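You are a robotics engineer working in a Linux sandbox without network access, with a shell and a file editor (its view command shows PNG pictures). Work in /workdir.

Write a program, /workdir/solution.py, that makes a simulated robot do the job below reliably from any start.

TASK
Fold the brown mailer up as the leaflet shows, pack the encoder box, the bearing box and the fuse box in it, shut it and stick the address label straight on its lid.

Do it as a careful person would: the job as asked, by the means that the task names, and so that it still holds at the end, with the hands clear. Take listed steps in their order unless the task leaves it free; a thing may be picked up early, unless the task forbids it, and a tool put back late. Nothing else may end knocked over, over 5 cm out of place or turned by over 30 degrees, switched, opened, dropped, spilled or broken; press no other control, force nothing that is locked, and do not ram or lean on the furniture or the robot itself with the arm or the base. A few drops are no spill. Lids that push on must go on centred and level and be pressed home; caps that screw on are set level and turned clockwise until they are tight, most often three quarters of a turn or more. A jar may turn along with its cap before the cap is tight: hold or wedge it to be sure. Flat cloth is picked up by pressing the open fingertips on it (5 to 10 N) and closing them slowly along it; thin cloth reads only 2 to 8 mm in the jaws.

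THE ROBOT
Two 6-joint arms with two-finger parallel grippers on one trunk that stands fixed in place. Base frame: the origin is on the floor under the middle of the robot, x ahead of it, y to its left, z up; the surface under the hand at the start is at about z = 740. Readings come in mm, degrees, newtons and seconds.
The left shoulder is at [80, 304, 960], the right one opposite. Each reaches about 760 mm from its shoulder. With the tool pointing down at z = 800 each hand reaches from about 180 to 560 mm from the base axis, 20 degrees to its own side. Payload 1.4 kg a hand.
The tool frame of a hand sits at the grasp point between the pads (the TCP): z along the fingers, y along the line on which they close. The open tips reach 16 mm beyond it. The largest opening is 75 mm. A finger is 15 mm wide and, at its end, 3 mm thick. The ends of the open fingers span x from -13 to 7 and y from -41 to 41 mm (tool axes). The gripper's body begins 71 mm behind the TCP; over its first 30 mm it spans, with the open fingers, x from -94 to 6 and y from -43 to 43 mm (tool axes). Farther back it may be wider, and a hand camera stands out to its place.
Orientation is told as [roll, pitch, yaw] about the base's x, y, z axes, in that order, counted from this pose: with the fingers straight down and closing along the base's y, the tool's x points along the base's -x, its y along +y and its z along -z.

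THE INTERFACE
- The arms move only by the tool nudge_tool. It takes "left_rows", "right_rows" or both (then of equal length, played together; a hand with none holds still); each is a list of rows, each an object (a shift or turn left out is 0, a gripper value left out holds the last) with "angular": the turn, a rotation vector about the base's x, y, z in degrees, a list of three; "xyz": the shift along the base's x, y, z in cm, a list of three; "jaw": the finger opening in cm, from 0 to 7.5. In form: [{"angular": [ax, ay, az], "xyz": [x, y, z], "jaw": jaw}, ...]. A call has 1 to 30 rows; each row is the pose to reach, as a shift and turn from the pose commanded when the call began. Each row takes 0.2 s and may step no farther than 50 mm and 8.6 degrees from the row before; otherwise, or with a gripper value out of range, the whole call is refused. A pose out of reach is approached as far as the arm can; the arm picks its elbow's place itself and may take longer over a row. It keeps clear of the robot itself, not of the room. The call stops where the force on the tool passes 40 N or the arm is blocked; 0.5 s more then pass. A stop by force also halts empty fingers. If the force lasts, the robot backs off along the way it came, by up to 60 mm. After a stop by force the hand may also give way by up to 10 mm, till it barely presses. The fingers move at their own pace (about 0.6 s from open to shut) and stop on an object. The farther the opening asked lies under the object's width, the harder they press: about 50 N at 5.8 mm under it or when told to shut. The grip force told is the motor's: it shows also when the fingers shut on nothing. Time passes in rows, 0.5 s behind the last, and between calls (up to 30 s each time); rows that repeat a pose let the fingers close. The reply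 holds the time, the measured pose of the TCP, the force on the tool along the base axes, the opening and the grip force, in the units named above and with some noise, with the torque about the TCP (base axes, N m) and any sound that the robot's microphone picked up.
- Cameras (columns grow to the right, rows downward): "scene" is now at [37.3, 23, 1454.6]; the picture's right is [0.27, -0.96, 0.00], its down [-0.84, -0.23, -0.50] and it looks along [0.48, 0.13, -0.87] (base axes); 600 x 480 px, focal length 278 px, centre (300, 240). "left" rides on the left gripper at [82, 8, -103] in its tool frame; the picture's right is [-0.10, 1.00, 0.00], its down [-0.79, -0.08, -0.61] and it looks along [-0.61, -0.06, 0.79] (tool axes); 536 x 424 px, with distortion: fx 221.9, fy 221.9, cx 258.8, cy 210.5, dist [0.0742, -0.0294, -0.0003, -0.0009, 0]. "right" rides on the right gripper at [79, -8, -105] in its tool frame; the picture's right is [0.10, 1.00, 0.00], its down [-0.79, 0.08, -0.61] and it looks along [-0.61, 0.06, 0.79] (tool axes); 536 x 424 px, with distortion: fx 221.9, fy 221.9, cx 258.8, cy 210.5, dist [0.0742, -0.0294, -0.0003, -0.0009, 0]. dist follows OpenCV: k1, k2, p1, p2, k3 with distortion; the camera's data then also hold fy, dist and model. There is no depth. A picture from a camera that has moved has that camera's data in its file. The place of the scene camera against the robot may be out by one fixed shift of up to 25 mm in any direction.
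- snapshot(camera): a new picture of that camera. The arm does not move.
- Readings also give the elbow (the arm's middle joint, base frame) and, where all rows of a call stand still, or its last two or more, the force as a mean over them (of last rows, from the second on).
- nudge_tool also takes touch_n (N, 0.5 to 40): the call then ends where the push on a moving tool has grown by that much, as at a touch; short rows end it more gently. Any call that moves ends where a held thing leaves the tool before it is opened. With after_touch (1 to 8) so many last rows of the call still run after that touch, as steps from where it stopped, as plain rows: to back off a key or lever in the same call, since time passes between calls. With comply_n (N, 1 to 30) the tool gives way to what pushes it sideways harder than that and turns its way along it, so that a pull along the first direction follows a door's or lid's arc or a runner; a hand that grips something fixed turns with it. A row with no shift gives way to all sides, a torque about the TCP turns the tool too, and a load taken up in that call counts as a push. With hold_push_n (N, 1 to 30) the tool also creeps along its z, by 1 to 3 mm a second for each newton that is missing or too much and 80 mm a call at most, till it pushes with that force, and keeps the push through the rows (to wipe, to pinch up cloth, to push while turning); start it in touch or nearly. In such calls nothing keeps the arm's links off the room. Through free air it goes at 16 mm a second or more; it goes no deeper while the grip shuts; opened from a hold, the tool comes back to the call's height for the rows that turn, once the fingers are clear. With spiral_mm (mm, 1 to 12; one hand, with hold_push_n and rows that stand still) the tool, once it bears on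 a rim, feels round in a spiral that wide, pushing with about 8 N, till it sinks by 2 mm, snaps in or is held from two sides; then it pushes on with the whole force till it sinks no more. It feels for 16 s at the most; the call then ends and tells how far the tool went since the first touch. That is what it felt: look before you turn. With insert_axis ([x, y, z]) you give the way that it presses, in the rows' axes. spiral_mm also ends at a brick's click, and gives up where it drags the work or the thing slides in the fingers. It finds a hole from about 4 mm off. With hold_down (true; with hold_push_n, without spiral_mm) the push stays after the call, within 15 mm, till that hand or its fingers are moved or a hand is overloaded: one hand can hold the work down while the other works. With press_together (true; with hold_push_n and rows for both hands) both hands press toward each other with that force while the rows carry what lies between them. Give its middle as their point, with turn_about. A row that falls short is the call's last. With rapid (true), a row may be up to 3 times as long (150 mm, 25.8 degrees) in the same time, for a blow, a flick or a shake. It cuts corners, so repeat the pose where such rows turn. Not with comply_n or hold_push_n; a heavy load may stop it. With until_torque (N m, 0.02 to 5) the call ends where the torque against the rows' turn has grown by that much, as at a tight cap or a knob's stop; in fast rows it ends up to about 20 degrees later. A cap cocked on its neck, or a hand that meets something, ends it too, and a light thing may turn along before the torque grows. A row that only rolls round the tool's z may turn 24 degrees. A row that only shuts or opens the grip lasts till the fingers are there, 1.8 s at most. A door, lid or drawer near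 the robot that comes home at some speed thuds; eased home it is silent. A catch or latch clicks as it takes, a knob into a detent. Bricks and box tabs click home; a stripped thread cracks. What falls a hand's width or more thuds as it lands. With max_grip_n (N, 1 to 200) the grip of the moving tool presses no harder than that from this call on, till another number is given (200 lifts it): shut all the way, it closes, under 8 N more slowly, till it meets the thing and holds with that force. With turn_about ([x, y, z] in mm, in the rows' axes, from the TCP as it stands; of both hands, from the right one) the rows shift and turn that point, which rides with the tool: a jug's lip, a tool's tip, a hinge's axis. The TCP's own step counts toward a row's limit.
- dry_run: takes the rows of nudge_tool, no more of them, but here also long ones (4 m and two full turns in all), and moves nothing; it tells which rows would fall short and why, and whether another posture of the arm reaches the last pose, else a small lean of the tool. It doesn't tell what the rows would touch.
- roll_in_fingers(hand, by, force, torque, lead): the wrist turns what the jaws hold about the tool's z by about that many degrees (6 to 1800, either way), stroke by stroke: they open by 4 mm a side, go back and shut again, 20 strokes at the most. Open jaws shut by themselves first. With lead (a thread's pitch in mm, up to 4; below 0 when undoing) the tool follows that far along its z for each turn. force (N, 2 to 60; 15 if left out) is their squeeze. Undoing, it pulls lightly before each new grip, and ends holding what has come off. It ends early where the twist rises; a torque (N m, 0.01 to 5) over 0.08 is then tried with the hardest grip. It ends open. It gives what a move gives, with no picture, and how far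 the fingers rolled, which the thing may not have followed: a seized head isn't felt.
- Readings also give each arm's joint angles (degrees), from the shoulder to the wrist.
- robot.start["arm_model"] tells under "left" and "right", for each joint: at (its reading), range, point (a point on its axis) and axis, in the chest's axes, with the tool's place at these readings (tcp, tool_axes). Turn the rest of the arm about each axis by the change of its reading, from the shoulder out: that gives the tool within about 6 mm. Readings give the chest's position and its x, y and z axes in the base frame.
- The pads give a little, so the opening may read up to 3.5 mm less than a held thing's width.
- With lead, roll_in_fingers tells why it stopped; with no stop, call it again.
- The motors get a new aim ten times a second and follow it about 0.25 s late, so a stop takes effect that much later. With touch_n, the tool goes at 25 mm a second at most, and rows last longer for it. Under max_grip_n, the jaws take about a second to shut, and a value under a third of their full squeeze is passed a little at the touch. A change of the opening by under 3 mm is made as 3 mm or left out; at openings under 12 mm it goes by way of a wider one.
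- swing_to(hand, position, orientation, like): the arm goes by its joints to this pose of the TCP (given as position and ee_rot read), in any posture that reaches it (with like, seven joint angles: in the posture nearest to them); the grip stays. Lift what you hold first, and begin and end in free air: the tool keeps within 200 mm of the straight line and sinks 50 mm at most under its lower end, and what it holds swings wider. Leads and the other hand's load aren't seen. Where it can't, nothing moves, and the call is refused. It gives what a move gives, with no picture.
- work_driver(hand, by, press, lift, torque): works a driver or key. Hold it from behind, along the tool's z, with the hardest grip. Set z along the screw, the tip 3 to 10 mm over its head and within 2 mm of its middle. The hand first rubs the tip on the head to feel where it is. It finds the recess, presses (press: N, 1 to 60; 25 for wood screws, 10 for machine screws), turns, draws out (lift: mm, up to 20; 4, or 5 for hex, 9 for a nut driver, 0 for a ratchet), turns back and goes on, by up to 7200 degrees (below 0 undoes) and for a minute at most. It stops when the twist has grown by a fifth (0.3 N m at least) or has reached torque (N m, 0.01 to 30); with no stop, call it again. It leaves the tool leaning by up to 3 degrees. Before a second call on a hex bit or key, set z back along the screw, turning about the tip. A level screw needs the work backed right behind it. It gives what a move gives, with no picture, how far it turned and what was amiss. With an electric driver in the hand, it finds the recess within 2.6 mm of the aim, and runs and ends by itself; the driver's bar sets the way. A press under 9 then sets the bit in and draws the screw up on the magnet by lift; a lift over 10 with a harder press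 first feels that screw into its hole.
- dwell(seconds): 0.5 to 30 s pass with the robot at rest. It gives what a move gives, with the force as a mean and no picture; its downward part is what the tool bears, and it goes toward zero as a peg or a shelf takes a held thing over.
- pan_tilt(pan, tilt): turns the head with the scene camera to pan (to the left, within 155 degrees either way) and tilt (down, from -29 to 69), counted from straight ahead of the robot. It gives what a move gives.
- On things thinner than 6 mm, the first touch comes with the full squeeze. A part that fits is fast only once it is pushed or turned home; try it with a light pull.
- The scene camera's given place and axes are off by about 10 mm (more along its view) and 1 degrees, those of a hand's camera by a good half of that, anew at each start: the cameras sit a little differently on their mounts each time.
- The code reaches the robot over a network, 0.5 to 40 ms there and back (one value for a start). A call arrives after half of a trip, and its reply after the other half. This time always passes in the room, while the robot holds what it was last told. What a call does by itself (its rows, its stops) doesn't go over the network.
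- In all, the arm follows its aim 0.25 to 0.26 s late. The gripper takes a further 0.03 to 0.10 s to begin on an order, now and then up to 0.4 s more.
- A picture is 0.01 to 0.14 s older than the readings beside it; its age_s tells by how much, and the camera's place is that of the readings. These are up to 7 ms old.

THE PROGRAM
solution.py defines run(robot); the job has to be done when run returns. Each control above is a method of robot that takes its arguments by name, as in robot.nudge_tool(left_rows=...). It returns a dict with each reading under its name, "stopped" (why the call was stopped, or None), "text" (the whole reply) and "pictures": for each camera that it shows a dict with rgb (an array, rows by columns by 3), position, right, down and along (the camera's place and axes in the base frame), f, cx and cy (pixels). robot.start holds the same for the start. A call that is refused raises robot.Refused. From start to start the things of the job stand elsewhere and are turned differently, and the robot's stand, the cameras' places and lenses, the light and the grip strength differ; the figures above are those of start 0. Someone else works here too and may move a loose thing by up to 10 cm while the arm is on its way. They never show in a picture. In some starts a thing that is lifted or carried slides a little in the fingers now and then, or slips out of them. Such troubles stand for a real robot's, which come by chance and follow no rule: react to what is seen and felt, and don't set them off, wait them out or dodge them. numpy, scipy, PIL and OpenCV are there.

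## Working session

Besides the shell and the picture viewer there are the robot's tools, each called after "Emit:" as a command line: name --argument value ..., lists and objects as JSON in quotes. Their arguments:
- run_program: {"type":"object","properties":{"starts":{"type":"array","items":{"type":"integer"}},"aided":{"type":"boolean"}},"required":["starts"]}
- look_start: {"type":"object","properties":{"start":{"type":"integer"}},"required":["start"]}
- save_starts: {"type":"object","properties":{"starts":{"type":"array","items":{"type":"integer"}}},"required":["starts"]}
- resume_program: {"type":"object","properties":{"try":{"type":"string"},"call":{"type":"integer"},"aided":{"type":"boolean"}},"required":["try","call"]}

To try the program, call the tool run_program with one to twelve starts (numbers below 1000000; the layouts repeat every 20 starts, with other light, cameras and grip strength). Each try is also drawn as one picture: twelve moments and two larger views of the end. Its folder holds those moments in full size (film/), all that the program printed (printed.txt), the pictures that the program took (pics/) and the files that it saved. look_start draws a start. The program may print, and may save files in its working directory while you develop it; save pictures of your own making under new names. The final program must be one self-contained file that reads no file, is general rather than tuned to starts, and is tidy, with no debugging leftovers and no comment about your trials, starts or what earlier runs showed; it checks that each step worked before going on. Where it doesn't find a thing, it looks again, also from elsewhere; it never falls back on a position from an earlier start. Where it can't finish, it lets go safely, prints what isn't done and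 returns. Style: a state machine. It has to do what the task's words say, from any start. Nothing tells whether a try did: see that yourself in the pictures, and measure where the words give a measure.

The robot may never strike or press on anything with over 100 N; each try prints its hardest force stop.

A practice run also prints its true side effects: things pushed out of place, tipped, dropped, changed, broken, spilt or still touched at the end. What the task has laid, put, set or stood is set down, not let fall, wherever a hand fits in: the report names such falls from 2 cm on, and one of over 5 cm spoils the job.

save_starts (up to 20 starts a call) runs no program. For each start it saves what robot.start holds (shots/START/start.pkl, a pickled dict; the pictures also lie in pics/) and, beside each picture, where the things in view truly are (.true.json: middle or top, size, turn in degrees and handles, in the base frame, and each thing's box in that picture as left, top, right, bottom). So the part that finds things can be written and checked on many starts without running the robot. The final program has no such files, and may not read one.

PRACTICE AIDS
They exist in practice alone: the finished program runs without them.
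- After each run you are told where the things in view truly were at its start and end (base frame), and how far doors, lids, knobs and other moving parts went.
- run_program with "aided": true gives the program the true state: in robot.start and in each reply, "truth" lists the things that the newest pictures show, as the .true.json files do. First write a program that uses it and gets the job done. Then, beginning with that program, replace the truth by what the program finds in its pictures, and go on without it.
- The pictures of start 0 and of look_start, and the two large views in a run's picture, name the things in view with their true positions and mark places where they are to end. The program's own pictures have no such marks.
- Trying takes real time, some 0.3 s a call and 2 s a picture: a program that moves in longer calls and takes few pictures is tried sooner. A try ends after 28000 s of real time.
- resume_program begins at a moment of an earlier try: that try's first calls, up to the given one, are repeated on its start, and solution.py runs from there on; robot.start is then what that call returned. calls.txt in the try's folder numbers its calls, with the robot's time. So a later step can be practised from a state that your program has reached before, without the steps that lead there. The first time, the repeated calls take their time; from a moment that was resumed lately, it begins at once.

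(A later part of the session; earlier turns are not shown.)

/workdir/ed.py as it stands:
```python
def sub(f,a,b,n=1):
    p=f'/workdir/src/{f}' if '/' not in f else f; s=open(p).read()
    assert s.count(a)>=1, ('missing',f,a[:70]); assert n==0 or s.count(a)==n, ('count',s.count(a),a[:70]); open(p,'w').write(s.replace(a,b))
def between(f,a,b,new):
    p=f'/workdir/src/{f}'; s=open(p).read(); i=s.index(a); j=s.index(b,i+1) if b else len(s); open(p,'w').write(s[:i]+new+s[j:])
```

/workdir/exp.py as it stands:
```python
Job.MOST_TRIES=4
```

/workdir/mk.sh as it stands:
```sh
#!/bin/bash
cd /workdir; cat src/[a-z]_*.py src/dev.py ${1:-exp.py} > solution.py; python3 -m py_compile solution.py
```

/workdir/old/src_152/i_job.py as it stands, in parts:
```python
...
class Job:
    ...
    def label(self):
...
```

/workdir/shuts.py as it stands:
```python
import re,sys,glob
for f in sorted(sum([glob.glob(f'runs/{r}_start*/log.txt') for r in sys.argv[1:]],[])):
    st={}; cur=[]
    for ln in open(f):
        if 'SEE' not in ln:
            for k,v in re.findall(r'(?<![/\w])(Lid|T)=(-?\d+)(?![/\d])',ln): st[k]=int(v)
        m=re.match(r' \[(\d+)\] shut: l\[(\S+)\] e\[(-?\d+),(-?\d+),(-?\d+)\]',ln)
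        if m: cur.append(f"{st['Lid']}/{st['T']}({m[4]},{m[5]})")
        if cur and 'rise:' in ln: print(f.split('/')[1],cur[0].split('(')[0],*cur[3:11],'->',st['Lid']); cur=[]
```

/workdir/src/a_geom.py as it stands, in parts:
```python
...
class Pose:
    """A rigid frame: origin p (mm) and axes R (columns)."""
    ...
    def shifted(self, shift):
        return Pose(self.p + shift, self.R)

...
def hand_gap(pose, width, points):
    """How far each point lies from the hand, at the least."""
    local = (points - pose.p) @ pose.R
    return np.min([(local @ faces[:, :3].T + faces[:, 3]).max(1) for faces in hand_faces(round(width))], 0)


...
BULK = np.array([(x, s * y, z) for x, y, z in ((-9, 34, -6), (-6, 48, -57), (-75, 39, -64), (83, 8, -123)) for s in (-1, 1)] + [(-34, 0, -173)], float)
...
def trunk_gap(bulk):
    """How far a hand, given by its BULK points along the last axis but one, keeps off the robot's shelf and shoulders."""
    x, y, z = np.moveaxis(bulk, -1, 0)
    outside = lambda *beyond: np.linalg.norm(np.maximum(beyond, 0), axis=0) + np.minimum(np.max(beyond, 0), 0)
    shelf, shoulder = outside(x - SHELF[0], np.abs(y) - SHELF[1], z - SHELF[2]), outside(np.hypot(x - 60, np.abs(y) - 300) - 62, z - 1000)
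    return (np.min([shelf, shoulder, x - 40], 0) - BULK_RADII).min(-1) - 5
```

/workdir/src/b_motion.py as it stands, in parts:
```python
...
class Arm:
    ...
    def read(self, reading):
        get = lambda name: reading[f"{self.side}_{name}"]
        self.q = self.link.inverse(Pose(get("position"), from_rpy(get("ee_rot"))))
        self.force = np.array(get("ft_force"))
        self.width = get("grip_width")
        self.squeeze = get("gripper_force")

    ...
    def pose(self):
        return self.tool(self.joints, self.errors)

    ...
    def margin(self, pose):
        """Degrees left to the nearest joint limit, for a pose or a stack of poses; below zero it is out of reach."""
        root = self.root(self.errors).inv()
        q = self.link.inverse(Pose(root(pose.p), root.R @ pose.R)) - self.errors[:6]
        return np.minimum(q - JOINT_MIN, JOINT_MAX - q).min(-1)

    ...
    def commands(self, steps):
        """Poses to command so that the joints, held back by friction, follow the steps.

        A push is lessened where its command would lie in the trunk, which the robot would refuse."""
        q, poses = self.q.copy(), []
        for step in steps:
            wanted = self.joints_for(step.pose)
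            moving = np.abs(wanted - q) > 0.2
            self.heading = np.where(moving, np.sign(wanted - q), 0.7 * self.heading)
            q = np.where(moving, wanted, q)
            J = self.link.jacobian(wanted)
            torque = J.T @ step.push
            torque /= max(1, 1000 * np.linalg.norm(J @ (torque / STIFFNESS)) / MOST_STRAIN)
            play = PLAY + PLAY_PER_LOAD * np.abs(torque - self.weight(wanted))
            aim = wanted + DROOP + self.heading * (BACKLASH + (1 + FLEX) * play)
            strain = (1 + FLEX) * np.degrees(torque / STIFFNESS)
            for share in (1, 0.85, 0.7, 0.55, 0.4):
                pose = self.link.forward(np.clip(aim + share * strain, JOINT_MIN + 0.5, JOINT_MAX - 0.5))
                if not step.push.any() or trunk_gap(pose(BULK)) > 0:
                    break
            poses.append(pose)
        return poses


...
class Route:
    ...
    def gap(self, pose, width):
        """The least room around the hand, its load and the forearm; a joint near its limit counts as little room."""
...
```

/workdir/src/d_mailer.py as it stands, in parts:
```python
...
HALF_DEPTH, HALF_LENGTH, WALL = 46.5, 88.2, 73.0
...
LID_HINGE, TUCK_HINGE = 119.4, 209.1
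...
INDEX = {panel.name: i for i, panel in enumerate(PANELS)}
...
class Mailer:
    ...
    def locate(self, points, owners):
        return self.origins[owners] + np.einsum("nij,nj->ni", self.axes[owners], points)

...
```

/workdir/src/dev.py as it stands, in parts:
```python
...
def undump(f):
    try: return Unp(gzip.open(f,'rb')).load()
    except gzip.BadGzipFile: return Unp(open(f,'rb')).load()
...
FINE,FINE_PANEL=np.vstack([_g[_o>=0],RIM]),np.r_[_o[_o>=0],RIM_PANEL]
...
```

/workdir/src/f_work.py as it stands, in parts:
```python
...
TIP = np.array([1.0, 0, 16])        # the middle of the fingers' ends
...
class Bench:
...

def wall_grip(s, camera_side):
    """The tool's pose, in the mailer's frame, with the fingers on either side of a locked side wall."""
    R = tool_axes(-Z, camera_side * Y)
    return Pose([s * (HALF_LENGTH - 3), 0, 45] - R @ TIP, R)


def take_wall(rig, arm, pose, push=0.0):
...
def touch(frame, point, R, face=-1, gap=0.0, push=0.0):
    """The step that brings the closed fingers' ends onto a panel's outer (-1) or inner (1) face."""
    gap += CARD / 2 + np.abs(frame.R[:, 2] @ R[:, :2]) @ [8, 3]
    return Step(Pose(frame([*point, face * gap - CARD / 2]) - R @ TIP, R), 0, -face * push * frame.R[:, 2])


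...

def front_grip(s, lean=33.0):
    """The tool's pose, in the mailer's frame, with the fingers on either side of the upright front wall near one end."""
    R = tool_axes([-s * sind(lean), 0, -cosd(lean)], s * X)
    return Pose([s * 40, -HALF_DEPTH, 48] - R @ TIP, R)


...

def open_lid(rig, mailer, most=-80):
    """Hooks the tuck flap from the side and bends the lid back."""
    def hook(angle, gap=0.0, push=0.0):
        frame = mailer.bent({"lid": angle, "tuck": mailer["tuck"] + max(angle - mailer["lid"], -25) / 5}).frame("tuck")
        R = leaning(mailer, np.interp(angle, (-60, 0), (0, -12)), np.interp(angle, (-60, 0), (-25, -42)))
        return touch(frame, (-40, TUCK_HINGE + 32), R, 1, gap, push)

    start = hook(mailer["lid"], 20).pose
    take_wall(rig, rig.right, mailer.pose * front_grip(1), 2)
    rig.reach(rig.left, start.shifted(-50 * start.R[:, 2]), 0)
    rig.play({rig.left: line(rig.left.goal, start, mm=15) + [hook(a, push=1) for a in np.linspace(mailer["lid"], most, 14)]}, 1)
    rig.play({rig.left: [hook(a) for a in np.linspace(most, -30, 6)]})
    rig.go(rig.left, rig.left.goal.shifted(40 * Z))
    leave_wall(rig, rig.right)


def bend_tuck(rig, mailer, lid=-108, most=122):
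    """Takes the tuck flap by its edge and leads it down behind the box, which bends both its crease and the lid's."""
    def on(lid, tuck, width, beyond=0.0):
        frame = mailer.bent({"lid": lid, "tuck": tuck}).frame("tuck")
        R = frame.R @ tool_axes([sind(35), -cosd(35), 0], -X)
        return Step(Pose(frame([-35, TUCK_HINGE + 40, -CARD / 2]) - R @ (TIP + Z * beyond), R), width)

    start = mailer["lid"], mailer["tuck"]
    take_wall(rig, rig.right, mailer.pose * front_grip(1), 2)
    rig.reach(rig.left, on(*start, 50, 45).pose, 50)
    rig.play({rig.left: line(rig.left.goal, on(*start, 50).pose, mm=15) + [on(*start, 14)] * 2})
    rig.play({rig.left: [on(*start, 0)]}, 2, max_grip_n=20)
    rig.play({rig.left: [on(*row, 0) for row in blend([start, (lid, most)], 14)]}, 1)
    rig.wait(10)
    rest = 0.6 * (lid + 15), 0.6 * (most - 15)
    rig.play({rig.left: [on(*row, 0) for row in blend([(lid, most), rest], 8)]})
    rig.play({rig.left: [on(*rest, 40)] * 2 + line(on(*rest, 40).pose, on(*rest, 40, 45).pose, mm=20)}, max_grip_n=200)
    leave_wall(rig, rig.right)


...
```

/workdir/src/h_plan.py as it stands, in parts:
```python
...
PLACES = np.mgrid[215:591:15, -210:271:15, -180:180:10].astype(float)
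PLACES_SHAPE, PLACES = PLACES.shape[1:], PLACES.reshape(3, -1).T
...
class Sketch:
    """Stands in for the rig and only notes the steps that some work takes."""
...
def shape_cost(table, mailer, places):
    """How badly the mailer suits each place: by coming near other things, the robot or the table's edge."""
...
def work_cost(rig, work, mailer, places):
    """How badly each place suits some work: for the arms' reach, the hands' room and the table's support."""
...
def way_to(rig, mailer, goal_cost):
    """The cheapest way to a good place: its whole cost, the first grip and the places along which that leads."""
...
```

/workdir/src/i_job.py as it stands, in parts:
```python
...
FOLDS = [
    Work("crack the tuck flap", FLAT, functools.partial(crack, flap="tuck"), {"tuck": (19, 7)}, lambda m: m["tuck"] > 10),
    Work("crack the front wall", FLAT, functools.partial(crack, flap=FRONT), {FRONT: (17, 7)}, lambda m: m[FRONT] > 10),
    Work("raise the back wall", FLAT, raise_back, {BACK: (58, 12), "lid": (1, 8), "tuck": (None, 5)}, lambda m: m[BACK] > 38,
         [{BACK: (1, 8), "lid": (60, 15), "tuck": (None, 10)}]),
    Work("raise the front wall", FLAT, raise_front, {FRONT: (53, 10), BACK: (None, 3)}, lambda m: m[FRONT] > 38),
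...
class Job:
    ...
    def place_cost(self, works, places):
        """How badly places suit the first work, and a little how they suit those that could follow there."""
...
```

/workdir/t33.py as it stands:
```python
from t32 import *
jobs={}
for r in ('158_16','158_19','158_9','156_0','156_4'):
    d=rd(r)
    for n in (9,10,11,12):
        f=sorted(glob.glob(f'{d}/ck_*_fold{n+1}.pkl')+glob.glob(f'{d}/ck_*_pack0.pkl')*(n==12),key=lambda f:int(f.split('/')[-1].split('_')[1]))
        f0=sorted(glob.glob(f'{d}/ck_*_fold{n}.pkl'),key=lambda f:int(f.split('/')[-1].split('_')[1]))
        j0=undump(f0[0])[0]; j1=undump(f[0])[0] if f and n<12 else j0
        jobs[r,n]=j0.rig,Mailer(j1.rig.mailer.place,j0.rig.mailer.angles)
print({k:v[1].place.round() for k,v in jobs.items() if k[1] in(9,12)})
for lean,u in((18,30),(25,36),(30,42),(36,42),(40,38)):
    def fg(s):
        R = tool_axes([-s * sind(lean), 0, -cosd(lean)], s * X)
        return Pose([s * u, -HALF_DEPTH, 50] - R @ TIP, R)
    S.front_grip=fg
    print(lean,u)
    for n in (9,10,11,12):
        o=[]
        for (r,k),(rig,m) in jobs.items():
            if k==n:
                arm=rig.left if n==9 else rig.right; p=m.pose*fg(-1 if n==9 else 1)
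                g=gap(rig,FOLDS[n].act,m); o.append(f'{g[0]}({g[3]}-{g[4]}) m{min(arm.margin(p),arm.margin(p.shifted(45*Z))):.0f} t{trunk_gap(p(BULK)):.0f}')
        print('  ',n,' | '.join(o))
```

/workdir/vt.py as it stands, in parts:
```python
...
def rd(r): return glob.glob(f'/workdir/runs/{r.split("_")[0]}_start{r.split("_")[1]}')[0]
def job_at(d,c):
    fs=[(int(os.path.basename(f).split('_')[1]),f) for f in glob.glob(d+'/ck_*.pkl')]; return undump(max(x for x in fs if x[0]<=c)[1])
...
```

```bash
cd /workdir; python3 shuts.py 159 | cut -c1-200; a=$(grep -n '== fold9' runs/159_start11/log.txt | head -1 | cut -d: -f1); sed -n "$a,\$p" runs/159_start11/log.txt | grep -v 'take_box\|leave_box\|resync\|   box' | head -90 | cut -c1-200
```

```text
159_start10 -56/65 -10/112(-1,-3) -7/124(1,-2) -9/125(-1,1) 8/127(-3,4) 19/134(3,9) 19/145(13,16) 19/156(16,28) 19/135(7,11) -> 4
159_start11 -56/64 -19/111(5,1) -15/128(5,-2) -12/128(0,1) 4/125(-2,6) 18/132(0,9) 18/146(12,15) 18/157(20,27) 18/135(16,15) -> 4
159_start13 -57/66 -10/110(2,-1) -3/125(0,-2) -3/125(-2,-1) 14/124(-4,0) 19/132(4,8) 19/141(12,17) 19/154(18,28) 19/135(11,10) -> 5
159_start16 -57/65 -7/115(-3,-5) -5/128(1,-4) -10/134(0,-5) 0/133(-4,3) 17/138(-1,6) 19/148(9,12) 19/161(10,20) 18/135(0,3) -> 1
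159_start16 20/115 -3/95(1,-8) -3/95(9,-17) -4/88(-3,1) -9/84(-5,-2) -14/82(-6,-2) -8/82(-5,-2) -8/82(-6,-3) -8/82(-7,-8) -> -8
159_start18 -56/65 -9/110(1,0) -5/126(2,-1) -6/128(-2,0) 11/126(-4,3) 18/133(3,10) 18/144(14,17) 18/156(20,29) 18/134(8,12) -> 4
159_start18 20/115 0/95(6,-5) 0/95(10,-18) -6/82(-3,2) -12/78(-4,1) -9/77(-2,0) -9/77(-5,0) -9/77(-3,0) -9/77(-7,-8) -> -8
159_start18 20/110 1/91(7,-6) -1/91(12,-17) -5/83(-3,0) -11/81(-5,1) -7/81(-2,-1) -7/81(-2,0) -7/81(-3,0) -7/81(-7,-7) -> -5
159_start8 -56/65 -6/110(-4,-2) -2/123(-1,-2) -2/125(-4,0) 15/124(-5,1) 19/132(4,10) 19/143(14,18) 19/157(17,28) 18/136(6,8) -> 4
159_start8 20/114 7/146(0,-7) 0/146(9,-19) -5/81(-4,-1) -12/77(-3,-2) -8/76(-3,-2) -8/76(-2,-2) -8/76(-4,-2) -8/76(-5,-10) -> -5
== fold9 fold the right wing call 490 t=840 real=1469 M[372.  57.   1.] F=91 B=91 Lid=5 T=15 Lo=90 Lt=87 Li=92 Lfe=89 Lbe=89 Ro=88 Rt=87 Ri=93 Rfe=89 Rbe=89
   WAY cost 604 best goal 97@[395.  15. -90.] ('WallGrip', 'left', array([-47.9, -46.5,  62. ])) [ 380.   75. -440.]
 [493] take_wall: l[-38,-46,48] e[2,1,0] w14.4  |l 
 [494] take_wall: l[-38,-45,46] e[2,1,-2] w2.9  |l f-:F-1 f+:F0@[9,0,-18]
 [495] slide: l[-38,-46,47] e[3,0,-1] w2.9 M[379.  75. -79.]  |l f-:F0 f+:F-1@[-23,1,3]
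 [496] leave_wall: l[-36,-42,93] e[3,-1,1] w33.8 M[378.  75. -79.]  |l 
 [498] reach<watch: r[112,105,259] e[-3,0,-4] w0.0 M[378.  75. -79.] Ro=90 |r 
 [501] SEE 3v 1084/1097 d[ 4.6  3.4 -0.2] F=88/90 Lt=90/87 Li=90/92 Rt=90/87 Ri=90/92
 [504] GLANCE True d[   4.     2.9 -360.2]
 [506] take_wall: l[-40,-48,48] e[0,-1,0] w14.0  |l 
 [507] take_wall: l[-39,-47,49] e[1,0,1] w2.9  |l f-:F1 f+:F-1@[-20,1,3]
 [508] take_wall: l[-39,-46,49] e[0,1,0] w2.9  |l f-:F0 f+:F-0@[-20,0,4]
 [510] fold_wing: r[123,65,119] e[-2,-2,-3] w0.0  |r 
 [511] fold_wing: r[34,39,119] e[-3,-2,-2] w0.0 M[380.  76. -79.] Lid=0 Rw=172 |r f-:Lid1@[-31,3,-6] f-:Rw-3 f+:Lid-8@[-29,7,-16] f+:Rw-7@[-30,6,-15]
 [512] fold_wing: r[102,0,114] e[1,6,-1] w0.0 M[381.  76. -79.] Rw=94 |r 
 [513] fold_wing: r[126,-1,140] e[0,5,1] w0.0 M[380.  76. -79.] B=89 Lid=3 |r 
 [514] leave_wall: l[-37,-44,93] e[1,3,0] w33.8  |l 
 [519] SEE 3v 1097/1106 d[5.  1.9 0.2] Lid=2/3 Lt=90/87 Li=90/92 Rt=90/87 Ri=90/92 Rw=95/94
== fold10 fold the left wing call 519 t=900 real=1596 M[380.  76. -79.] F=90 B=89 Lid=3 T=15 Lo=90 Lt=87 Li=92 Lfe=89 Lbe=89 Ro=90 Rt=87 Ri=92 Rfe=89 Rbe=89 Rw=94
   ROUTE right penalty [0] ends [20. -2.]
 [520] reach<approach: r[38,-54,88] e[1,0,-5] w40.0 M[386.  76. -76.] Lid=4 Rw=95 |r f-:Rw-2@[5,-39,-36]
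 [522] GLANCE True d[   3.1    1.3 -360.4]
   ROUTE right penalty [0] ends [ 0. -1.]
 [523] reach<take_wall: r[35,-49,94] e[-1,4,1] w40.0 M[386.  76. -76.] Rw=94 |r f-:Rw2@[10,-42,-36]
 [524] take_wall: r[27,-58,49] e[-2,2,1] w13.7 M[391.  74. -72.] Rw=77 |r f-:F-7@[0,-12,-10] body:Rw1
 [525] take_wall: r[29,-54,49] e[-2,3,1] w2.9 M[390.  72. -76.] Rw=76 |r f-:F-7@[-1,-7,-9] body:Rw-2
 [526] take_wall: r[29,-54,49] e[-1,0,0] w2.9  |r f-:F-7@[0,-7,-9] body:Rw-2
 [528] fold_wing: l[-130,66,119] e[-2,-1,-2] w0.0  |l 
 [529] fold_wing: l[-39,38,119] e[1,-2,-2] w0.0 M[390.  72. -76.] Lid=-1 T=19 Lw=172 |l f-:Lid-5@[-28,-7,-9] f-:Lw-5@[-27,-8,-10] f+:Lw1
 [530] fold_wing: l[-108,2,117] e[-1,5,0] w0.0 M[390.  72. -76.] Lw=94 |l 
 [531] fold_wing: l[-134,8,146] e[-2,9,4] w0.0 M[390.  72. -76.] Lid=3 |l 
 [532] leave_wall: r[29,-51,95] e[0,4,1] w33.8  |r 
 [537] SEE 3v 1061/1133 d[ 3.9  2.8 -0.3] Lid=5/3 T=16/19 Lt=90/88 Lw=95/93 Rt=90/88 Rw=95/76!
== fold11 open the lid call 537 t=936 real=1681 M[390.  72. -76.] F=89 B=89 Lid=3 T=19 Lo=90 Lt=88 Li=92 Lfe=89 Lbe=89 Lw=93 Ro=90 Rt=88 Ri=92 Rfe=89 Rbe=89 Rw=76
   WAY cost 398 best goal 11@[380.  45. -50.] ('WallGrip', 'right', array([ 47.9, -46.5,  62. ])) [ 380.   45. -410.]
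   ROUTE right penalty [0] ends [20. -1.]
 [540] take_wall: r[38,-46,50] e[-1,0,2] w13.7 M[390.  71. -76.] Lid=4 Rw=74 |r f-:Rw1@[9,-33,-73] body:Rw-7
 [541] take_wall: r[38,-48,50] e[-2,1,2] w2.9 M[392.  72. -76.]  |r f-:F-1 f+:F1@[7,-1,-13] body:Rw-7
 [542] slide: r[37,-49,50] e[-4,3,2] w2.9 M[382.  46. -50.]  |r f-:F-2@[6,-2,-12] f+:F2 body:Rw-6
 [543] leave_wall: r[37,-45,95] e[-1,2,0] w33.8 M[381.  45. -50.] T=20 |r 
 [548] SEE 3v 1067/1166 d[ 4.2  2.5 -0.3] F=89/90 T=17/20 Rt=90/88 Rw=95/74!
   ROUTE right penalty [0] ends [20. -2.]
 [552] GLANCE True d[   3.7    2.2 -360.3]
   ROUTE right penalty [0] ends [-1. -1.]
 [554] take_wall: r[38,-45,47] e[-1,1,-1] w14.0 M[382.  44. -50.] Rw=72 |r body:Rw-8
 [555] take_wall: r[39,-47,48] e[0,1,0] w2.9 M[383.  45. -50.]  |r f-:F-0 f+:F-0@[-22,0,3] body:Rw-8
 [556] take_wall: r[40,-46,48] e[1,0,0] w2.9  |r f-:F0 f-:Rw2@[10,-30,-72] f+:F-1@[-22,1,3] body:Rw-9
 [558] open_lid: l[-46,157,101] e[-1,-3,-2] w0.0 M[385.  45. -51.] B=86 Lid=-74 T=9 |l f-:T1 f+:T-0
 [559] open_lid: l[-43,92,183] e[1,-2,3] w0.0 M[385.  45. -51.] B=89 Lid=-37 T=14 Rw=74 |l 
 [560] open_lid: l[-38,97,228] e[6,2,7] w0.0  |l 
 [561] leave_wall: r[40,-42,93] e[0,4,1] w33.8 M[385.  46. -51.]  |r 
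 [566] SEE 3v 939/1065 d[5.2 2.1 0.1] Lid=-37/-37 T=15/14 Rw=95/74!
== fold12 bend the tuck flap call 566 t=980 real=1779 M[385.  46. -51.] F=90 B=89 Lid=-37 T=14 Lo=90 Lt=88 Li=91 Lfe=89 Lbe=89 Lw=93 Ro=90 Rt=88 Ri=91 Rfe=89 Rbe=89 Rw=74
   ROUTE right penalty [2226.] ends [20. 18.]
 [569] GLANCE True d[   3.2    1.9 -360.1]
 [571] take_wall: r[38,-48,48] e[-2,-1,0] w13.7  |r 
 [572] take_wall: r[37,-45,48] e[-2,-1,0] w2.9 M[384.  44. -51.]  |r f-:F1 f+:F-2@[-21,2,3]
 [573] take_wall: r[36,-46,48] e[-1,0,0] w2.9  |r f-:F1 f+:F-2@[6,2,-15]
 [575] bend_tuck: l[-34,120,179] e[2,-1,0] w14.0  |l 
 [576] bend_tuck: l[-35,120,178] e[1,0,-1] w2.5 M[384.  45. -51.]  |l f-:T-2 f+:T1@[6,-1,-18]
 [577] bend_tuck: l[-34,127,88] e[1,3,7] w2.5 M[385.  45. -51.] Lid=-103 T=117 |l f-:T-1 f+:T-0@[6,0,-19]
 [579] bend_tuck: l[-35,119,159] e[0,1,-1] w2.5 M[385.  45. -51.] Lid=-56 T=64 |l f-:T-2 f+:T0@[1,-1,-17]
 [580] bend_tuck: l[-60,113,196] e[2,0,-1] w39.6  |l 
 [581] leave_wall: r[37,-40,92] e[1,5,0] w33.8  |r 
 [586] SEE 3v 978/1077 d[5.2 2.7 0.2] Lid=-56/-56 T=65/64 Rw=95/74!
== pack0  call 586 t=1020 real=1883 M[385.  45. -51.] F=90 B=89 Lid=-56 T=64 Lo=90 Lt=88 Li=91 Lfe=89 Lbe=89 Lw=93 Ro=90 Rt=88 Ri=91 Rfe=89 Rbe=89 Rw=74
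   WAY cost 326 best goal 11@[380.  45. -50.] ('WallGrip', 'right', array([ 47.9, -46.5,  62. ])) [ 380.   45. -410.]
 [595] SEE 2v 730/803 d[4.9 3.  0.1] Rw=95/74!
 [597] pack: l[-5,4,104] e[-4,1,-4] w51.5  |l 
 [600] pack: l[-186,-25,112] e[1,-1,-1] w56.5  |l 
 [605] SEE 3v 1002/1085 d[4.  1.9 0.1] Rw=92/74!
== pack1  call 605 t=1050 real=1931 M[386.  49. -52.] F=89 B=89 Lid=-56 T=64 Lo=90 Lt=89 Li=91 Lfe=89 Lbe=89 Lw=93 Ro=90 Rt=88 Ri=91 Rfe=89 Rbe=89 Rw=74
 [614] SEE 2v 764/829 d[3.8 2.2 0. ] Rw=91/74!
 [616] pack: l[-3,3,104] e[-2,0,-4] w47.9  |l 
 [619] pack: l[-189,-21,114] e[0,0,1] w52.9  |l 
 [624] SEE 3v 1026/1114 d[4.9 2.1 0.6] Rw=89/74!
== pack2  call 624 t=1079 real=1976 M[386.  50. -53.] F=89 B=89 Lid=-56 T=64 Lo=90 Lt=89 Li=91 Lfe=89 Lbe=89 Lw=93 Ro=90 Rt=88 Ri=91 Rfe=89 Rbe=89 Rw=74
   WAY cost 326 best goal 11@[380.  45. -50.] ('WallGrip', 'right', array([ 47.9, -46.5,  62. ])) [ 380.   45. -410.]
 [627] take_wall: r[39,-46,49] e[-1,1,1] w14.4  |r 
 [628] take_wall: r[38,-48,48] e[-1,1,0] w2.9 M[388.  51. -52.]  |r f-:F-2@[5,-2,-14] f+:F1@[-22,-1,4]
 [629] slide: r[39,-48,48] e[-1,4,0] w2.9 M[379.  47. -50.] t1  |r f-:F-2@[5,-2,-13] f+:F1
 [630] leave_wall: r[38,-44,93] e[-1,4,0] w33.8  |r 
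 [635] SEE 3v 1005/1100 d[4.5 2.8 0.2] F=89/90 Rw=89/74!
 [647] SEE 2v 768/835 d[4.6 2.5 0. ] Rw=89/74!
 [649] pack: l[-2,3,104] e[-2,0,-4] w41.4  |l 
 [652] pack: l[-189,-18,114] e[1,0,1] w47.2  |l 
 [657] SEE 3v 1018/1092 d[4.5 2.3 0.2] Rw=83/74!
== shut  call 657 t=1129 real=2054 M[379.  47. -50.] F=90 B=89 Lid=-56 T=64 Lo=90 Lt=89 Li=90 Lfe=89 Lbe=89 Lw=93 Ro=90 Rt=89 Ri=91 Rfe=89 Rbe=89 Rw=74
 [661] GLANCE True d[   4.9    3.2 -359.7]
 [663] shut: l[2,161,149] e[2,1,0] w70.2  |l 
```

```bash
cd /workdir; python3 - <<'E'
from ed import *
sub('f_work.py','''def front_grip(s, lean=33.0):''','''def front_grip(s, lean=18.0, aside=30.0):''')
sub('f_work.py','Pose([s * 40, -HALF_DEPTH, 48] - R @ TIP, R)','Pose([s * aside, -HALF_DEPTH, 50] - R @ TIP, R)')
sub('f_work.py','''    start = mailer["lid"], mailer["tuck"]
    take_wall(rig, rig.right, mailer.pose * front_grip(1), 2)''','''    start = mailer["lid"], mailer["tuck"]
    take_wall(rig, rig.right, mailer.pose * front_grip(1, 30, 38), 2)''')
sub('f_work.py','def open_lid(rig, mailer, most=-80):','def open_lid(rig, mailer, most=-80, hu=-40, g=(18,30), hl=-42):')
sub('f_work.py','touch(frame, (-40, TUCK_HINGE + 32), R, 1, gap, push)','touch(frame, (hu, TUCK_HINGE + 32), R, 1, gap, push)')
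sub('f_work.py','(-60, 0), (-25, -42))','(-60, 0), (-25, hl))')
sub('f_work.py','''    start = hook(mailer["lid"], 20).pose
    take_wall(rig, rig.right, mailer.pose * front_grip(1), 2)''','''    start = hook(mailer["lid"], 20).pose
    take_wall(rig, rig.right, mailer.pose * front_grip(1, *g), 2)''')
E
./mk.sh exp.py; cat > t34.py <<'E'
exec(open('t33.py').read().split("print({k")[0])
def winggap(m,pose):
    k=FINE_PANEL==INDEX['wing',1]; pts=m.locate(FINE[k],FINE_PANEL[k])
    return min(hand_gap(pose.shifted(Z*up),w,pts).min() for up,w in((0,3),(0,40),(20,40),(45,40)))-1.5
m=jobs['158_9',11][1]; m12=jobs['158_9',12][1]; print(m['lid'],m['wing',1],m12['lid'])
for g in((18,30),(22,30),(25,22),(28,15),(14,36),(30,38)):
    print(g,'wing gap',round(winggap(m,m.pose*front_grip(1,*g))),round(winggap(m12,m12.pose*front_grip(1,*g))))
    if g[0]<30:
      for hu,hl in((-40,-42),(-55,-42),(-62,-42),(-55,-48)):
        act=functools.partial(open_lid,hu=hu,g=g,hl=hl); o=[]
        for (r,k),(rig,mm) in jobs.items():
            if k==11:
                G=gap(rig,act,mm); sk=Sketch(act,mm); o.append(f'{G[0]}({G[1]},{G[3]}-{G[4]}) m{min(rig.left.margin(s.pose) for s in sk.left.steps):.0f}')
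        print('   ',hu,hl,' | '.join(o))
print([gap(rig,bend_tuck,mm) for (r,k),(rig,mm) in jobs.items() if k==12])
E
python3 t34.py; grep -n 'tuck' src/d_mailer.py; for s in 13 16; do grep -B8 '!! TROUBLE \(fold\|clear\)' runs/159_start$s/log.txt | cut -c1-210; echo; done
```

```text
1.6362741771157903 91.99971621752654 -36.82698134650072
(18, 30) wing gap 7 21
    -40 -42 4(4,4-14) m45 | 6(4,4-16) m43 | 2(4,0-4) m42 | -4(4,4-16) m43 | -18(4,0-4) m38
    -55 -42 18(5,4-14) m45 | 15(4,0-4) m43 | 9(4,0-4) m43 | 6(4,0-4) m44 | -11(4,0-4) m39
    -62 -42 25(5,4-14) m46 | 19(4,0-4) m44 | 13(4,0-4) m43 | 10(4,0-4) m44 | -6(4,0-4) m40
    -55 -48 26(4,0-4) m42 | 16(4,0-4) m41 | 10(4,0-4) m42 | 5(4,0-4) m42 | -11(4,0-4) m39
(22, 30) wing gap 1 21
    -40 -42 16(5,4-14) m45 | 9(4,0-4) m43 | 3(4,0-4) m42 | 0(4,0-4) m43 | -17(4,0-4) m38
    -55 -42 26(4,0-4) m45 | 17(4,0-4) m43 | 11(4,0-4) m43 | 9(4,0-4) m44 | -7(4,0-4) m39
    -62 -42 30(4,0-4) m46 | 22(4,0-4) m44 | 16(4,0-4) m43 | 14(4,0-4) m44 | -2(4,0-4) m40
    -55 -48 28(4,0-4) m42 | 18(4,0-4) m41 | 12(4,0-4) m42 | 9(4,0-4) m42 | -7(4,0-4) m39
(25, 22) wing gap 3 21
    -40 -42 16(4,0-4) m45 | 6(4,0-4) m43 | 0(4,0-4) m42 | -3(4,0-4) m43 | -20(4,0-4) m38
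    -55 -42 23(4,0-4) m45 | 14(4,0-4) m43 | 8(4,0-4) m43 | 6(4,0-4) m44 | -10(4,0-4) m39
    -62 -42 28(4,0-4) m46 | 19(4,0-4) m44 | 13(4,0-4) m43 | 11(4,0-4) m44 | -5(4,0-4) m40
    -55 -48 25(4,0-4) m42 | 15(4,0-4) m41 | 9(4,0-4) m42 | 6(4,0-4) m42 | -10(4,0-4) m39
(28, 15) wing gap 4 21
    -40 -42 14(4,0-4) m45 | 4(4,0-4) m43 | -2(4,0-4) m42 | -5(4,0-4) m43 | -22(4,0-4) m38
    -55 -42 21(4,0-4) m45 | 12(4,0-4) m43 | 6(4,0-4) m43 | 4(4,0-4) m44 | -12(4,0-4) m39
    -62 -42 26(4,0-4) m46 | 17(4,0-4) m44 | 11(4,0-4) m43 | 9(4,0-4) m44 | -7(4,0-4) m40
    -55 -48 23(4,0-4) m42 | 13(4,0-4) m41 | 7(4,0-4) m42 | 4(4,0-4) m42 | -12(4,0-4) m39
(14, 36) wing gap 8 21
    -40 -42 -3(5,4-14) m45 | -1(4,4-16) m43 | -3(4,4-16) m42 | -11(4,4-16) m43 | -17(4,4-16) m38
    -55 -42 11(5,4-14) m45 | 14(4,4-16) m43 | 11(4,0-4) m43 | 3(4,4-16) m44 | -9(4,0-4) m39
    -62 -42 18(5,4-14) m46 | 21(4,4-16) m44 | 15(4,0-4) m43 | 10(4,4-16) m44 | -4(4,0-4) m40
    -55 -48 20(31,4-19) m42 | 18(4,0-4) m41 | 12(4,0-4) m42 | 7(4,0-4) m42 | -9(4,0-4) m39
(30, 38) wing gap -15 21
[(9, 21, 41, 4, 4), (10, 21, 41, 4, 4), (12, 21, 41, 4, 4), (11, 20, 40, 4, 4), (15, 21, 41, 4, 4)]
47:    Panel("tuck", "lid", (0, TUCK_HINGE), Y, across([(72, 209.1), (71, 257), (69, 264), (64, 271), (57, 275)])),
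    [ 0.2 -0.2  0.1  4.1  1.6  0.7  2.6 -1.2 -5.1  0.1 -0.8 -0.  -1.2  3.5  6.8 -0.4 -0.4 -0.3]
    [ 0.3 -0.2  0.4  1.8 -0.5 -2.4 -2.7  1.2 -3.1  0.  -0.9  0.   2.8  4.8 -3.2  0.4 -0.2  0.2]
== clear  call 61 t=88 real=128 M[312.  77. -59.] 
   box 63_left encoder box (array([244.5, 491.4,  56.5]), 744) ([260.0, 490.0, 748.0], 56.0, 0)
 [64] take_box: l[-382,167,30] e[-1,-1,-1] w74.9  |l 
 [65] take_box: l[-383,168,7] e[-2,1,0] w74.9  |l 
 [66] take_box: l[-382,167,6] e[-1,0,0] w58.1  |l 
 [67] take_box: l[-381,167,6] e[0,0,0] w39.9  |l 
!! TROUBLE clear the left hand holds 40 mm instead of 46 to 55
--
 [316] take: l[-29,-46,38] e[2,3,7] w2.3 M[ 376.   67. -111.] F=89 |l f-:F0 f+:F-1@[-41,1,-17]
 [317] slide: l[-29,-46,39] e[-3,6,8] w2.3 M[ 372.   59. -110.]  |l f-:F1 f+:F-3@[-38,2,-16]
 [318] leave: l[-28,-90,23] e[-2,-1,-1] w69.6 M[ 372.   58. -111.] F=56 B=52 |l 
 [319] rise: l[-27,-86,95] e[-1,4,2] w69.6  |l 
 [324] SEE 3v 676/724 d[-15.    1.4   0.4] F=56/56
 [330] GLANCE True d[-14.8   1.8   0.7]
   SHORT 332 right hand out of reach, approached as far as the arm can: row 6 (row 6: the arm would meet the robot's body; short by 6.0 mm and 1.0 degrees)
 [332] press<hold: r[76,-37,-4] e[0,0,0] w0.0 F[0,-1,22]  |r f-:floor-2 f+:floor-1
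!! TROUBLE fold5 a move fell short

 [206] enter: l[-15,249,12] e[0,1,-1] w69.9  |l 
 [207] crack: l[-13,242,1] e[2,-4,0] w69.9 M[378.  35.   2.]  |l f+:T0
 [208] crack: l[-15,241,-3] e[0,0,-1] w69.9  |l f-:Lid-1 f-:T1 f+:T-0
 [209] crack: l[-15,242,-2] e[0,2,-2] w68.0 F[0,4,18] M[378.  35.   2.] T=2 |l f-:Lid-1 f-:T0 f+:T-1
 [210] crack: l[-16,234,20] e[-1,0,-2] w58.6 F[-3,4,20] M[378.  33.   2.] T=0 |l f-:Lid-1 f-:T-1
 [211] crack: l[-16,234,21] e[0,2,2] w59.4  |l f-:Lid-1 f-:T-0
 [212] crack: l[-15,246,64] e[1,1,3] w62.4  |l 
 [220] SEE 3v 828/837 d[2.8 8.7 0.7] T=0/0
!! TROUBLE fold0 failed to crack the tuck flap
--
 [255] enter: l[-31,-89,15] e[-1,1,1] w75.1  |l 
 [256] crack: l[-31,-82,1] e[-1,-4,-1] w75.1  |l f-:F-1
 [257] crack: l[-31,-83,-2] e[0,-1,-1] w74.8  |l f-:F-0 f+:floor-1 f+:F-0
 [258] crack: l[-32,-82,-2] e[-3,-1,-2] w72.9 F[2,-7,21] M[379.  23.   2.] F=2 |l f-:F-2 f+:floor-2 f+:F-1
 [259] crack: l[-32,-74,22] e[-1,0,-2] w64.0 M[380.  25.   2.] F=0 |l f+:floor-0 f+:F-0
 [260] crack: l[-32,-74,22] e[-1,-2,1] w64.5  |l f+:floor-0 f+:F-0
 [261] crack: l[-30,-92,63] e[1,-5,1] w67.5 M[379.  26.   2.]  |l 
 [267] SEE 3v 808/836 d[3.5 8.1 0.7] F=0/0
!! TROUBLE fold1 failed to crack the front wall
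```

```bash
cd /workdir; a=$(grep -n '== fold6' runs/159_start14/log.txt | head -1 | cut -d: -f1); sed -n "$a,\$p" runs/159_start14/log.txt | head -70 | cut -c1-230
```

```text
== fold6 turn the right ears in call 350 t=583 real=1008 M[393.  53. -92.] F=46 B=48 T=19 Lo=88 Lt=90 Li=89 Lfe=88 Lbe=88
   WAY cost 1090 best goal 38@[410.  60.  90.] ('WallGrip', 'left', array([-85.2,   1. ,  61. ])) [ 395.   60. -240.]
 [353] take_wall: l[-87,-2,47] e[-1,-2,2] w13.6 M[393.  52. -92.]  |l f-:Li1 f+:Lo1@[9,4,-9] f+:Lt1@[9,4,-9]
 [354] take_wall: l[-87,-3,47] e[-1,-2,2] w9.1 M[394.  52. -92.] Lo=89 Li=91 Lfe=89 Lbe=89 |l f-:Lt-2@[-31,-5,-9] f-:Li-2 f+:Lo1@[9,2,-9] f+:Lt1@[9,2,-9]
 [356] slide: l[-86,-4,46] e[-5,2,1] w9.1 M[385.  62. 120.]  |l f-:Lt0@[5,-3,-9] f-:Li0 f+:Lo-1@[-33,4,-10] f+:Lt-1@[-33,4,-9]
 [357] leave_wall: l[-89,-6,92] e[2,3,1] w34.0 M[385.  62. 120.] Li=90 |l 
 [362] SEE 3v 831/852 d[9.1 2.3 0.2] F=48/46 Lt=86/90 Li=94/90!
   WAY cost 415 best goal 38@[410.  60.  90.] ('WallGrip', 'left', array([-85.2,  -1. ,  61. ])) [ 395.   60. -270.]
 [365] take_wall: l[-86,3,45] e[1,3,0] w14.5 M[384.  64. 120.]  |l f-:Lo1@[8,-5,-11] f-:Lt1@[8,-5,-11] f+:Li2
 [366] take_wall: l[-86,2,44] e[1,2,-1] w9.2 M[384.  64. 120.] Lo=89 Lbe=89 |l f-:Lo-0@[-35,-3,-12] f-:Lt-0@[-35,-3,-11] f+:Lt-1@[7,4,-11] f+:Li-1
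 [367] slide: l[-86,3,44] e[-2,1,-1] w9.2 M[387.  56.  91.]  |l f-:Lo-0@[4,-3,-11] f-:Lt-0@[4,-3,-11] f+:Lt-1@[-35,4,-11] f+:Li-1@[-36,4,-11]
 [368] leave_wall: l[-87,0,86] e[-2,-2,-4] w34.0 M[387.  56.  91.] Lo=88 Li=90 Lfe=88 Lbe=88 |l 
 [376] SEE 3v 824/836 d[ 8.7  2.5 -0. ] F=47/46 Lt=86/90 Li=94/90!
 [379] GLANCE True d[   7.8    1.9 -360.1]
 [381] take_wall: r[-86,4,46] e[0,3,1] w14.5  |r f-:Lo-0@[8,-6,-10] f-:Lt-0@[8,-6,-10]
 [382] take_wall: r[-85,4,45] e[0,4,0] w9.1 M[387.  55.  91.] Lo=89 Li=91 Lfe=89 Lbe=89 |r f-:Lo-2@[4,-5,-11] f-:Lt-2@[4,-5,-11] f+:Lt1@[-36,2,-11] f+:Li1
 [383] take_wall: r[-85,3,46] e[0,-1,1] w9.1  |r f-:Lo-1@[5,-4,-10] f-:Lt-1@[5,-4,-10] f+:Lt0@[-35,3,-10] f+:Li0
 [385] fold_ear: l[118,-100,17] e[0,2,-4] w0.0  |l 
 [386] fold_ear: l[118,-68,28] e[0,-1,-3] w0.0 M[386.  55.  91.] t1 Rfe=24 |l f-:Rfe0@[9,0,-1] f+:Rfe-3@[5,5,3]
 [387] fold_ear: l[108,-56,40] e[0,-2,-2] w0.0 M[386.  55.  92.] t1 Rfe=53 |l f-:Rfe-1 f+:Rfe-2
 [388] fold_ear: l[81,-46,43] e[-1,3,-5] w0.0 M[386.  55.  91.] F=48 Rfe=108 |l f-:Rfe-0 f+:Rfe1
 [389] fold_ear: l[164,-68,60] e[1,-5,-1] w0.0 M[386.  55.  91.] Rfe=54 |l 
 [391] fold_ear: l[116,103,20] e[-2,2,-2] w0.0  |l 
 [392] fold_ear: l[116,68,31] e[0,-2,0] w0.0 M[389.  55.  90.] Rbe=28 |l f-:Rbe-2@[6,-6,2] f+:Rbe1@[8,-3,0]
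 [393] fold_ear: l[107,60,40] e[0,3,-2] w0.0 M[389.  55.  89.] Rbe=51 |l f-:Rbe-0 f+:Rbe-0
 [394] fold_ear: l[80,54,42] e[0,2,-5] w0.0 M[389.  55.  90.] B=49 Rbe=111 |l f-:Rbe0 f+:Rbe0
 [395] fold_ear: l[160,58,58] e[-1,-8,-2] w0.0 M[389.  55.  90.] Rbe=55 |l 
 [397] enter: l[211,-16,11] e[-1,2,-3] w73.9  |l 
 [398] crack: l[202,-19,1] e[2,0,-1] w74.1  |l f+:Ri-2
 [399] crack: l[202,-18,-2] e[0,0,0] w73.8  |l f-:Ro-0 f-:Rt-0 f-:Ri2 f+:Ri-2
 [400] crack: l[202,-18,-1] e[2,0,-1] w72.5 F[-4,4,20] M[389.  55.  90.] Ri=1 |l f-:Ro1 f-:Rt-0 f-:Ri0 f+:Ri-3
 [401] crack: l[199,-18,16] e[1,0,0] w69.4 F[-2,5,23] M[389.  55.  90.] Ri=28 |l f-:Rt0 f-:Ri1 f-:Rfe1@[-36,-62,-64] f+:Ri-2
 [402] crack: l[202,-19,16] e[5,-1,0] w65.7 M[389.  55.  90.] Rt=2 |l f-:Rt0 f-:Ri-1 f+:Ri-2
 [403] crack: l[214,-21,55] e[5,-2,0] w72.7 M[389.  55.  90.] Rt=-0 Ri=9 |l 
 [404] leave_wall: r[-84,-1,91] e[2,-4,1] w34.0 M[389.  56.  90.] Lo=88 Li=89 Lfe=88 Lbe=88 |r 
 [409] SEE 3v 822/834 d[10.3  1.8  0.1] Lt=86/91! Li=94/89! Ri=9/9 Rfe=54/54 Rbe=55/55
== fold7 roll the right side in call 409 t=699 real=1246 M[389.  56.  90.] F=47 B=49 T=19 Lo=88 Lt=91 Li=89 Lfe=88 Lbe=88 Ri=9 Rfe=54 Rbe=55
 [412] GLANCE True d[   7.7    1.8 -359.8]
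 [414] take_wall: r[-86,2,45] e[-1,2,0] w14.4  |r f-:Lo1@[5,-5,-11] f-:Lt1@[5,-5,-10]
 [415] take_wall: r[-85,2,45] e[-1,2,0] w9.0 M[389.  55.  90.] Lo=89 Li=90 Lfe=89 Lbe=89 |r f-:Lo-1@[6,-4,-11] f-:Lt-1@[6,-4,-11] f+:Lt0@[-34,3,-11] f+:Li0
 [416] take_wall: r[-85,2,46] e[0,0,1] w9.0  |r f-:Lo-2@[6,-5,-10] f-:Lt-2@[6,-5,-10] f+:Lt1@[-34,2,-10] f+:Li0
 [417] reach<enter: l[259,9,26] e[2,3,-4] w0.0 M[390.  55.  90.]  |l 
 [418] enter: l[255,6,-2] e[-2,0,-2] w0.0  |l 
 [419] curl_side: l[98,8,132] e[-1,1,-1] w0.0 M[390.  55.  89.] Ro=70 Rt=12 Ri=24 |l f-:Ri-1 f+:Ri0
 [420] curl_side: l[159,9,66] e[0,0,-3] w0.0 M[390.  55.  89.] Ro=45 Rt=2 Ri=13 |l f-:Ri-3@[-3,-19,-39]
 [421] curl_side: l[81,9,78] e[1,1,-1] w49.0 M[390.  55.  89.] Ro=100 Rt=8 Ri=18 Rfe=104 Rbe=104 |l f-:Ri-1
 [422] lead: l[68,9,67] e[-4,2,5] w55.1 M[390.  55.  89.] Ro=106 Rt=25 Ri=26 Rfe=112 Rbe=113 |l f-:Ri-0
 [423] lead: l[68,8,60] e[-7,1,8] w48.2 M[390.  55.  89.] Ro=102 Rt=60 Ri=27 Rfe=108 Rbe=108 |l f-:Ri-0
 [424] lead: l[71,7,43] e[-3,0,3] w45.2 M[390.  55.  89.] Ro=88 Rt=104 Ri=22 Rfe=88 Rbe=88 |l f-:Ri-0 f+:Ro2
 [425] lead: l[70,7,28] e[-1,-1,3] w45.3 M[390.  55.  89.] Ro=86 Rt=118 Rfe=86 Rbe=87 |l f-:Ri0 f+:Ro-1@[4,22,-28] f+:Rt-1@[4,22,-28]
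   SHORT 426 left hand out of reach, approached as far as the arm can: row 1 (row 1: the arm would meet the other arm; short by 13.0 mm and 2.0 degrees)
 [426] lead: l[70,7,27] e[0,0,0] w45.3  |l f-:Ri0 f+:Ro-2@[3,23,-29] f+:Rt-2@[3,23,-28]
!! TROUBLE fold7 a move fell short
   SHORT 427 left hand out of reach, approached as far as the arm can: row 1 (row 1: the arm would meet the other arm; short by 8.0 mm and 1.0 degrees)
 [427] free_hands: l[69,8,27] e[0,0,0] w65.3 M[390.  55.  89.] Ro=80 Rt=116 Ri=20 Rfe=82 Rbe=82 |l f-:Ri-1 f+:Ro-1@[7,32,-28] f+:Rt-1@[7,32,-28]
 [428] free_hands: l[70,-12,47] e[0,4,-5] w65.5 M[391.  55.  89.] Rt=104 Ri=17 |l f-:Ri-1 f+:Ro1@[7,31,-7] f+:Rt1@[7,31,-7]
 [429] free_hands: r[-84,0,115] e[0,-1,0] w29.0 M[391.  55.  89.] Lo=88 Li=89 Lfe=88 |r 
 [430] reach<watch: l[126,107,249] e[3,0,-4] w65.3 M[387.  54.  89.] t20 Lbe=88 Ri=12 |l 
   resync left
 [433] reach<watch: r[-122,105,254] e[0,0,1] w29.0 M[387.  54.  89.] t20 Rt=65 Rfe=62 Rbe=62 |r 
 [436] SEE 3v 454/833 d[11.5  1.9  0.2] F=45/47 B=29/49! Lt=86/91! Li=94/89! Ro=49/80! Rt=45/65! Ri=50/12! Rfe=58/62! Rbe=58/62!
== fold7 roll the right side in call 436 t=744 real=1356 M[387.  54.  89.] t20 F=47 B=49 T=19 Lo=88 Lt=91 Li=89 Lfe=88 Lbe=88 Ro=80 Rt=65 Ri=12 Rfe=62 Rbe=62
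   WAY cost 572 best goal 150@[455.  15.  90.] ('WallGrip', 'right', array([-85.2,  -1. ,  61. ])) [ 455.   15. -270.]
 [439] take_wall: r[-85,3,44] e[-1,3,-1] w14.5 M[387.  53.  89.] t20  |r f-:Lo-0@[4,-6,-12] f-:Lt-0@[8,-6,-11]
 [440] take_wall: r[-85,3,43] e[0,2,-2] w8.8 M[388.  53.  89.] t20 Lo=89 Li=90 Lfe=89 Lbe=89 |r f-:Lo-2@[4,-5,-12] f-:Lt-2@[4,-5,-12] f+:Lt1@[-39,2,-13] f+:Li1
 [441] slide: r[-84,2,44] e[2,5,-1] w8.8 M[441.  14.  89.] t20  |r f-:Lo-2@[-34,-5,-12] f-:Lt-2@[-34,-5,-12] f+:Lt1@[8,2,-12] f+:Li1
 [442] leave_wall: r[-84,-5,90] e[2,-3,1] w33.8 M[435.  15.  90.] t36 Lo=88 Li=89 |r 
 [443] reach<watch: r[-73,162,244] e[3,0,0] w33.8 M[429.  15.  90.] t48  |r 
 [444] reach<watch: l[173,161,239] e[3,5,-4] w65.3 M[429.  15.  90.] t48 Ro=54 |l 
 [447] SEE 3v 476/922 d[23.1  3.8  0.2] F=45/47 B=1/49! Lt=86/91! Li=94/89! Ro=49/54! Rt=45/65! Ri=50/12! Rfe=58/62 Rbe=58/62
```

```bash
cd /workdir; python3 - <<'E'
from ed import *
sub('f_work.py','def open_lid(rig, mailer, most=-80, hu=-40, g=(18,30), hl=-42):','def open_lid(rig, mailer, most=-80):')
sub('f_work.py','touch(frame, (hu, TUCK_HINGE + 32), R, 1, gap, push)','touch(frame, (-55, TUCK_HINGE + 32), R, 1, gap, push)')
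sub('f_work.py','(-60, 0), (-25, hl))','(-60, 0), (-25, -44))')
sub('f_work.py','front_grip(1, *g), 2)','front_grip(1), 2)')
sub('b_motion.py','trunk_gap(pose(BULK)) > 0:','trunk_gap(pose(BULK)) > 10:')
sub('f_work.py','def wall_grip(s, camera_side):','def wall_grip(s, camera_side, along=0.0):')
sub('f_work.py','Pose([s * (HALF_LENGTH - 3), 0, 45] - R @ TIP, R)','Pose([s * (HALF_LENGTH - 3), along, 45] - R @ TIP, R)')
E
./mk.sh exp.py; cat > t37.py <<'E'
from t32 import *
wg=S.wall_grip
js=[job_at(rd(r),c)[0] for r,c in(('159_14',410),)]
for r in('159_8','159_11','159_13','159_16','159_18'):
    js.append(undump(glob.glob(rd(r)+'/ck_*_fold7.pkl')[0])[0])
for along in(0,-12,-20,-28,20):
    S.wall_grip=lambda s,c:wg(s,c,along)
    print(along,[(gap(j.rig,FOLDS[7].act,j.rig.mailer),round(work_cost(j.rig,FOLDS[7].act,j.rig.mailer,j.rig.mailer.place[None])[0])) for j in js])
S.wall_grip=wg
j=undump(sorted(glob.glob(rd('159_12')+'/ck_*_fold9.pkl'))[0])[0]; rig=j.rig; m=rig.mailer; print(m.place,rig.table.label.place)
c=j.place_cost(FOLDS[9:],PLACES)+shape_cost(rig.table,m,PLACES); k=np.argsort(c)[:5]; print(PLACES[k],c[k])
print(way_to(rig,m,j.place_cost(FOLDS[9:],PLACES))[0])
E
python3 t37.py; grep -n 'WAY' runs/159_start12/log.txt | tail -5 | cut -c1-200; grep -n 'BULK\|self.collision' *.md notes* 2>/dev/null | head
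```

```text
0 [((11, 51, 123, 4, 5), 0), ((2, 51, 123, 4, 5), 0), ((13, 51, 123, 4, 5), 0), ((4, 51, 123, 2, 3), 34), ((7, 52, 123, 4, 5), 0), ((12, 51, 123, 2, 3), 0)]
-12 [((14, 51, 123, 4, 5), 0), ((5, 51, 123, 4, 5), 0), ((14, 51, 123, 4, 5), 0), ((9, 51, 123, 2, 3), 34), ((11, 51, 123, 4, 5), 31), ((15, 51, 123, 2, 3), 0)]
-20 [((16, 51, 123, 4, 5), 0), ((8, 51, 123, 4, 5), 0), ((16, 51, 123, 4, 5), 0), ((12, 52, 123, 4, 3), 34), ((14, 51, 123, 4, 5), 785), ((18, 51, 123, 2, 3), 0)]
-28 [((16, 52, 123, 4, 3), 0), ((4, 52, 123, 4, 3), 0), ((18, 51, 123, 4, 5), 0), ((8, 53, 123, 4, 3), 34), ((14, 52, 123, 4, 3), 8000), ((20, 52, 123, 4, 3), 3)]
20 [((10, 51, 123, 4, 5), 0), ((1, 51, 123, 4, 5), 0), ((15, 51, 123, 4, 5), 0), ((3, 51, 123, 2, 3), 34), ((6, 52, 123, 4, 5), 0), ((12, 51, 123, 2, 3), 0)]
[ 359.    60.5 -360. ] [ 485.5 -134.2  -90.5]
[[395.  75. -80.]
 [410.  75. -80.]
 [380.  75. -80.]
 [395.  60. -80.]
 [380.  60. -80.]] [107.7 124.1 136.  150.8 163.7]
619.6585110716043
206:   WAY cost 563 best goal 18@[365.  60.   0.] ('WallGrip', 'left', array([85.2, -1. , 61. ])) [ 365.   60. -360.]
226:   WAY cost inf best goal 108@[395.  75. -80.] None None
230:   WAY cost inf best goal 108@[395.  75. -80.] None None
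234:   WAY cost inf best goal 108@[395.  75. -80.] None None
238:   WAY cost inf best goal 108@[395.  75. -80.] None None
```

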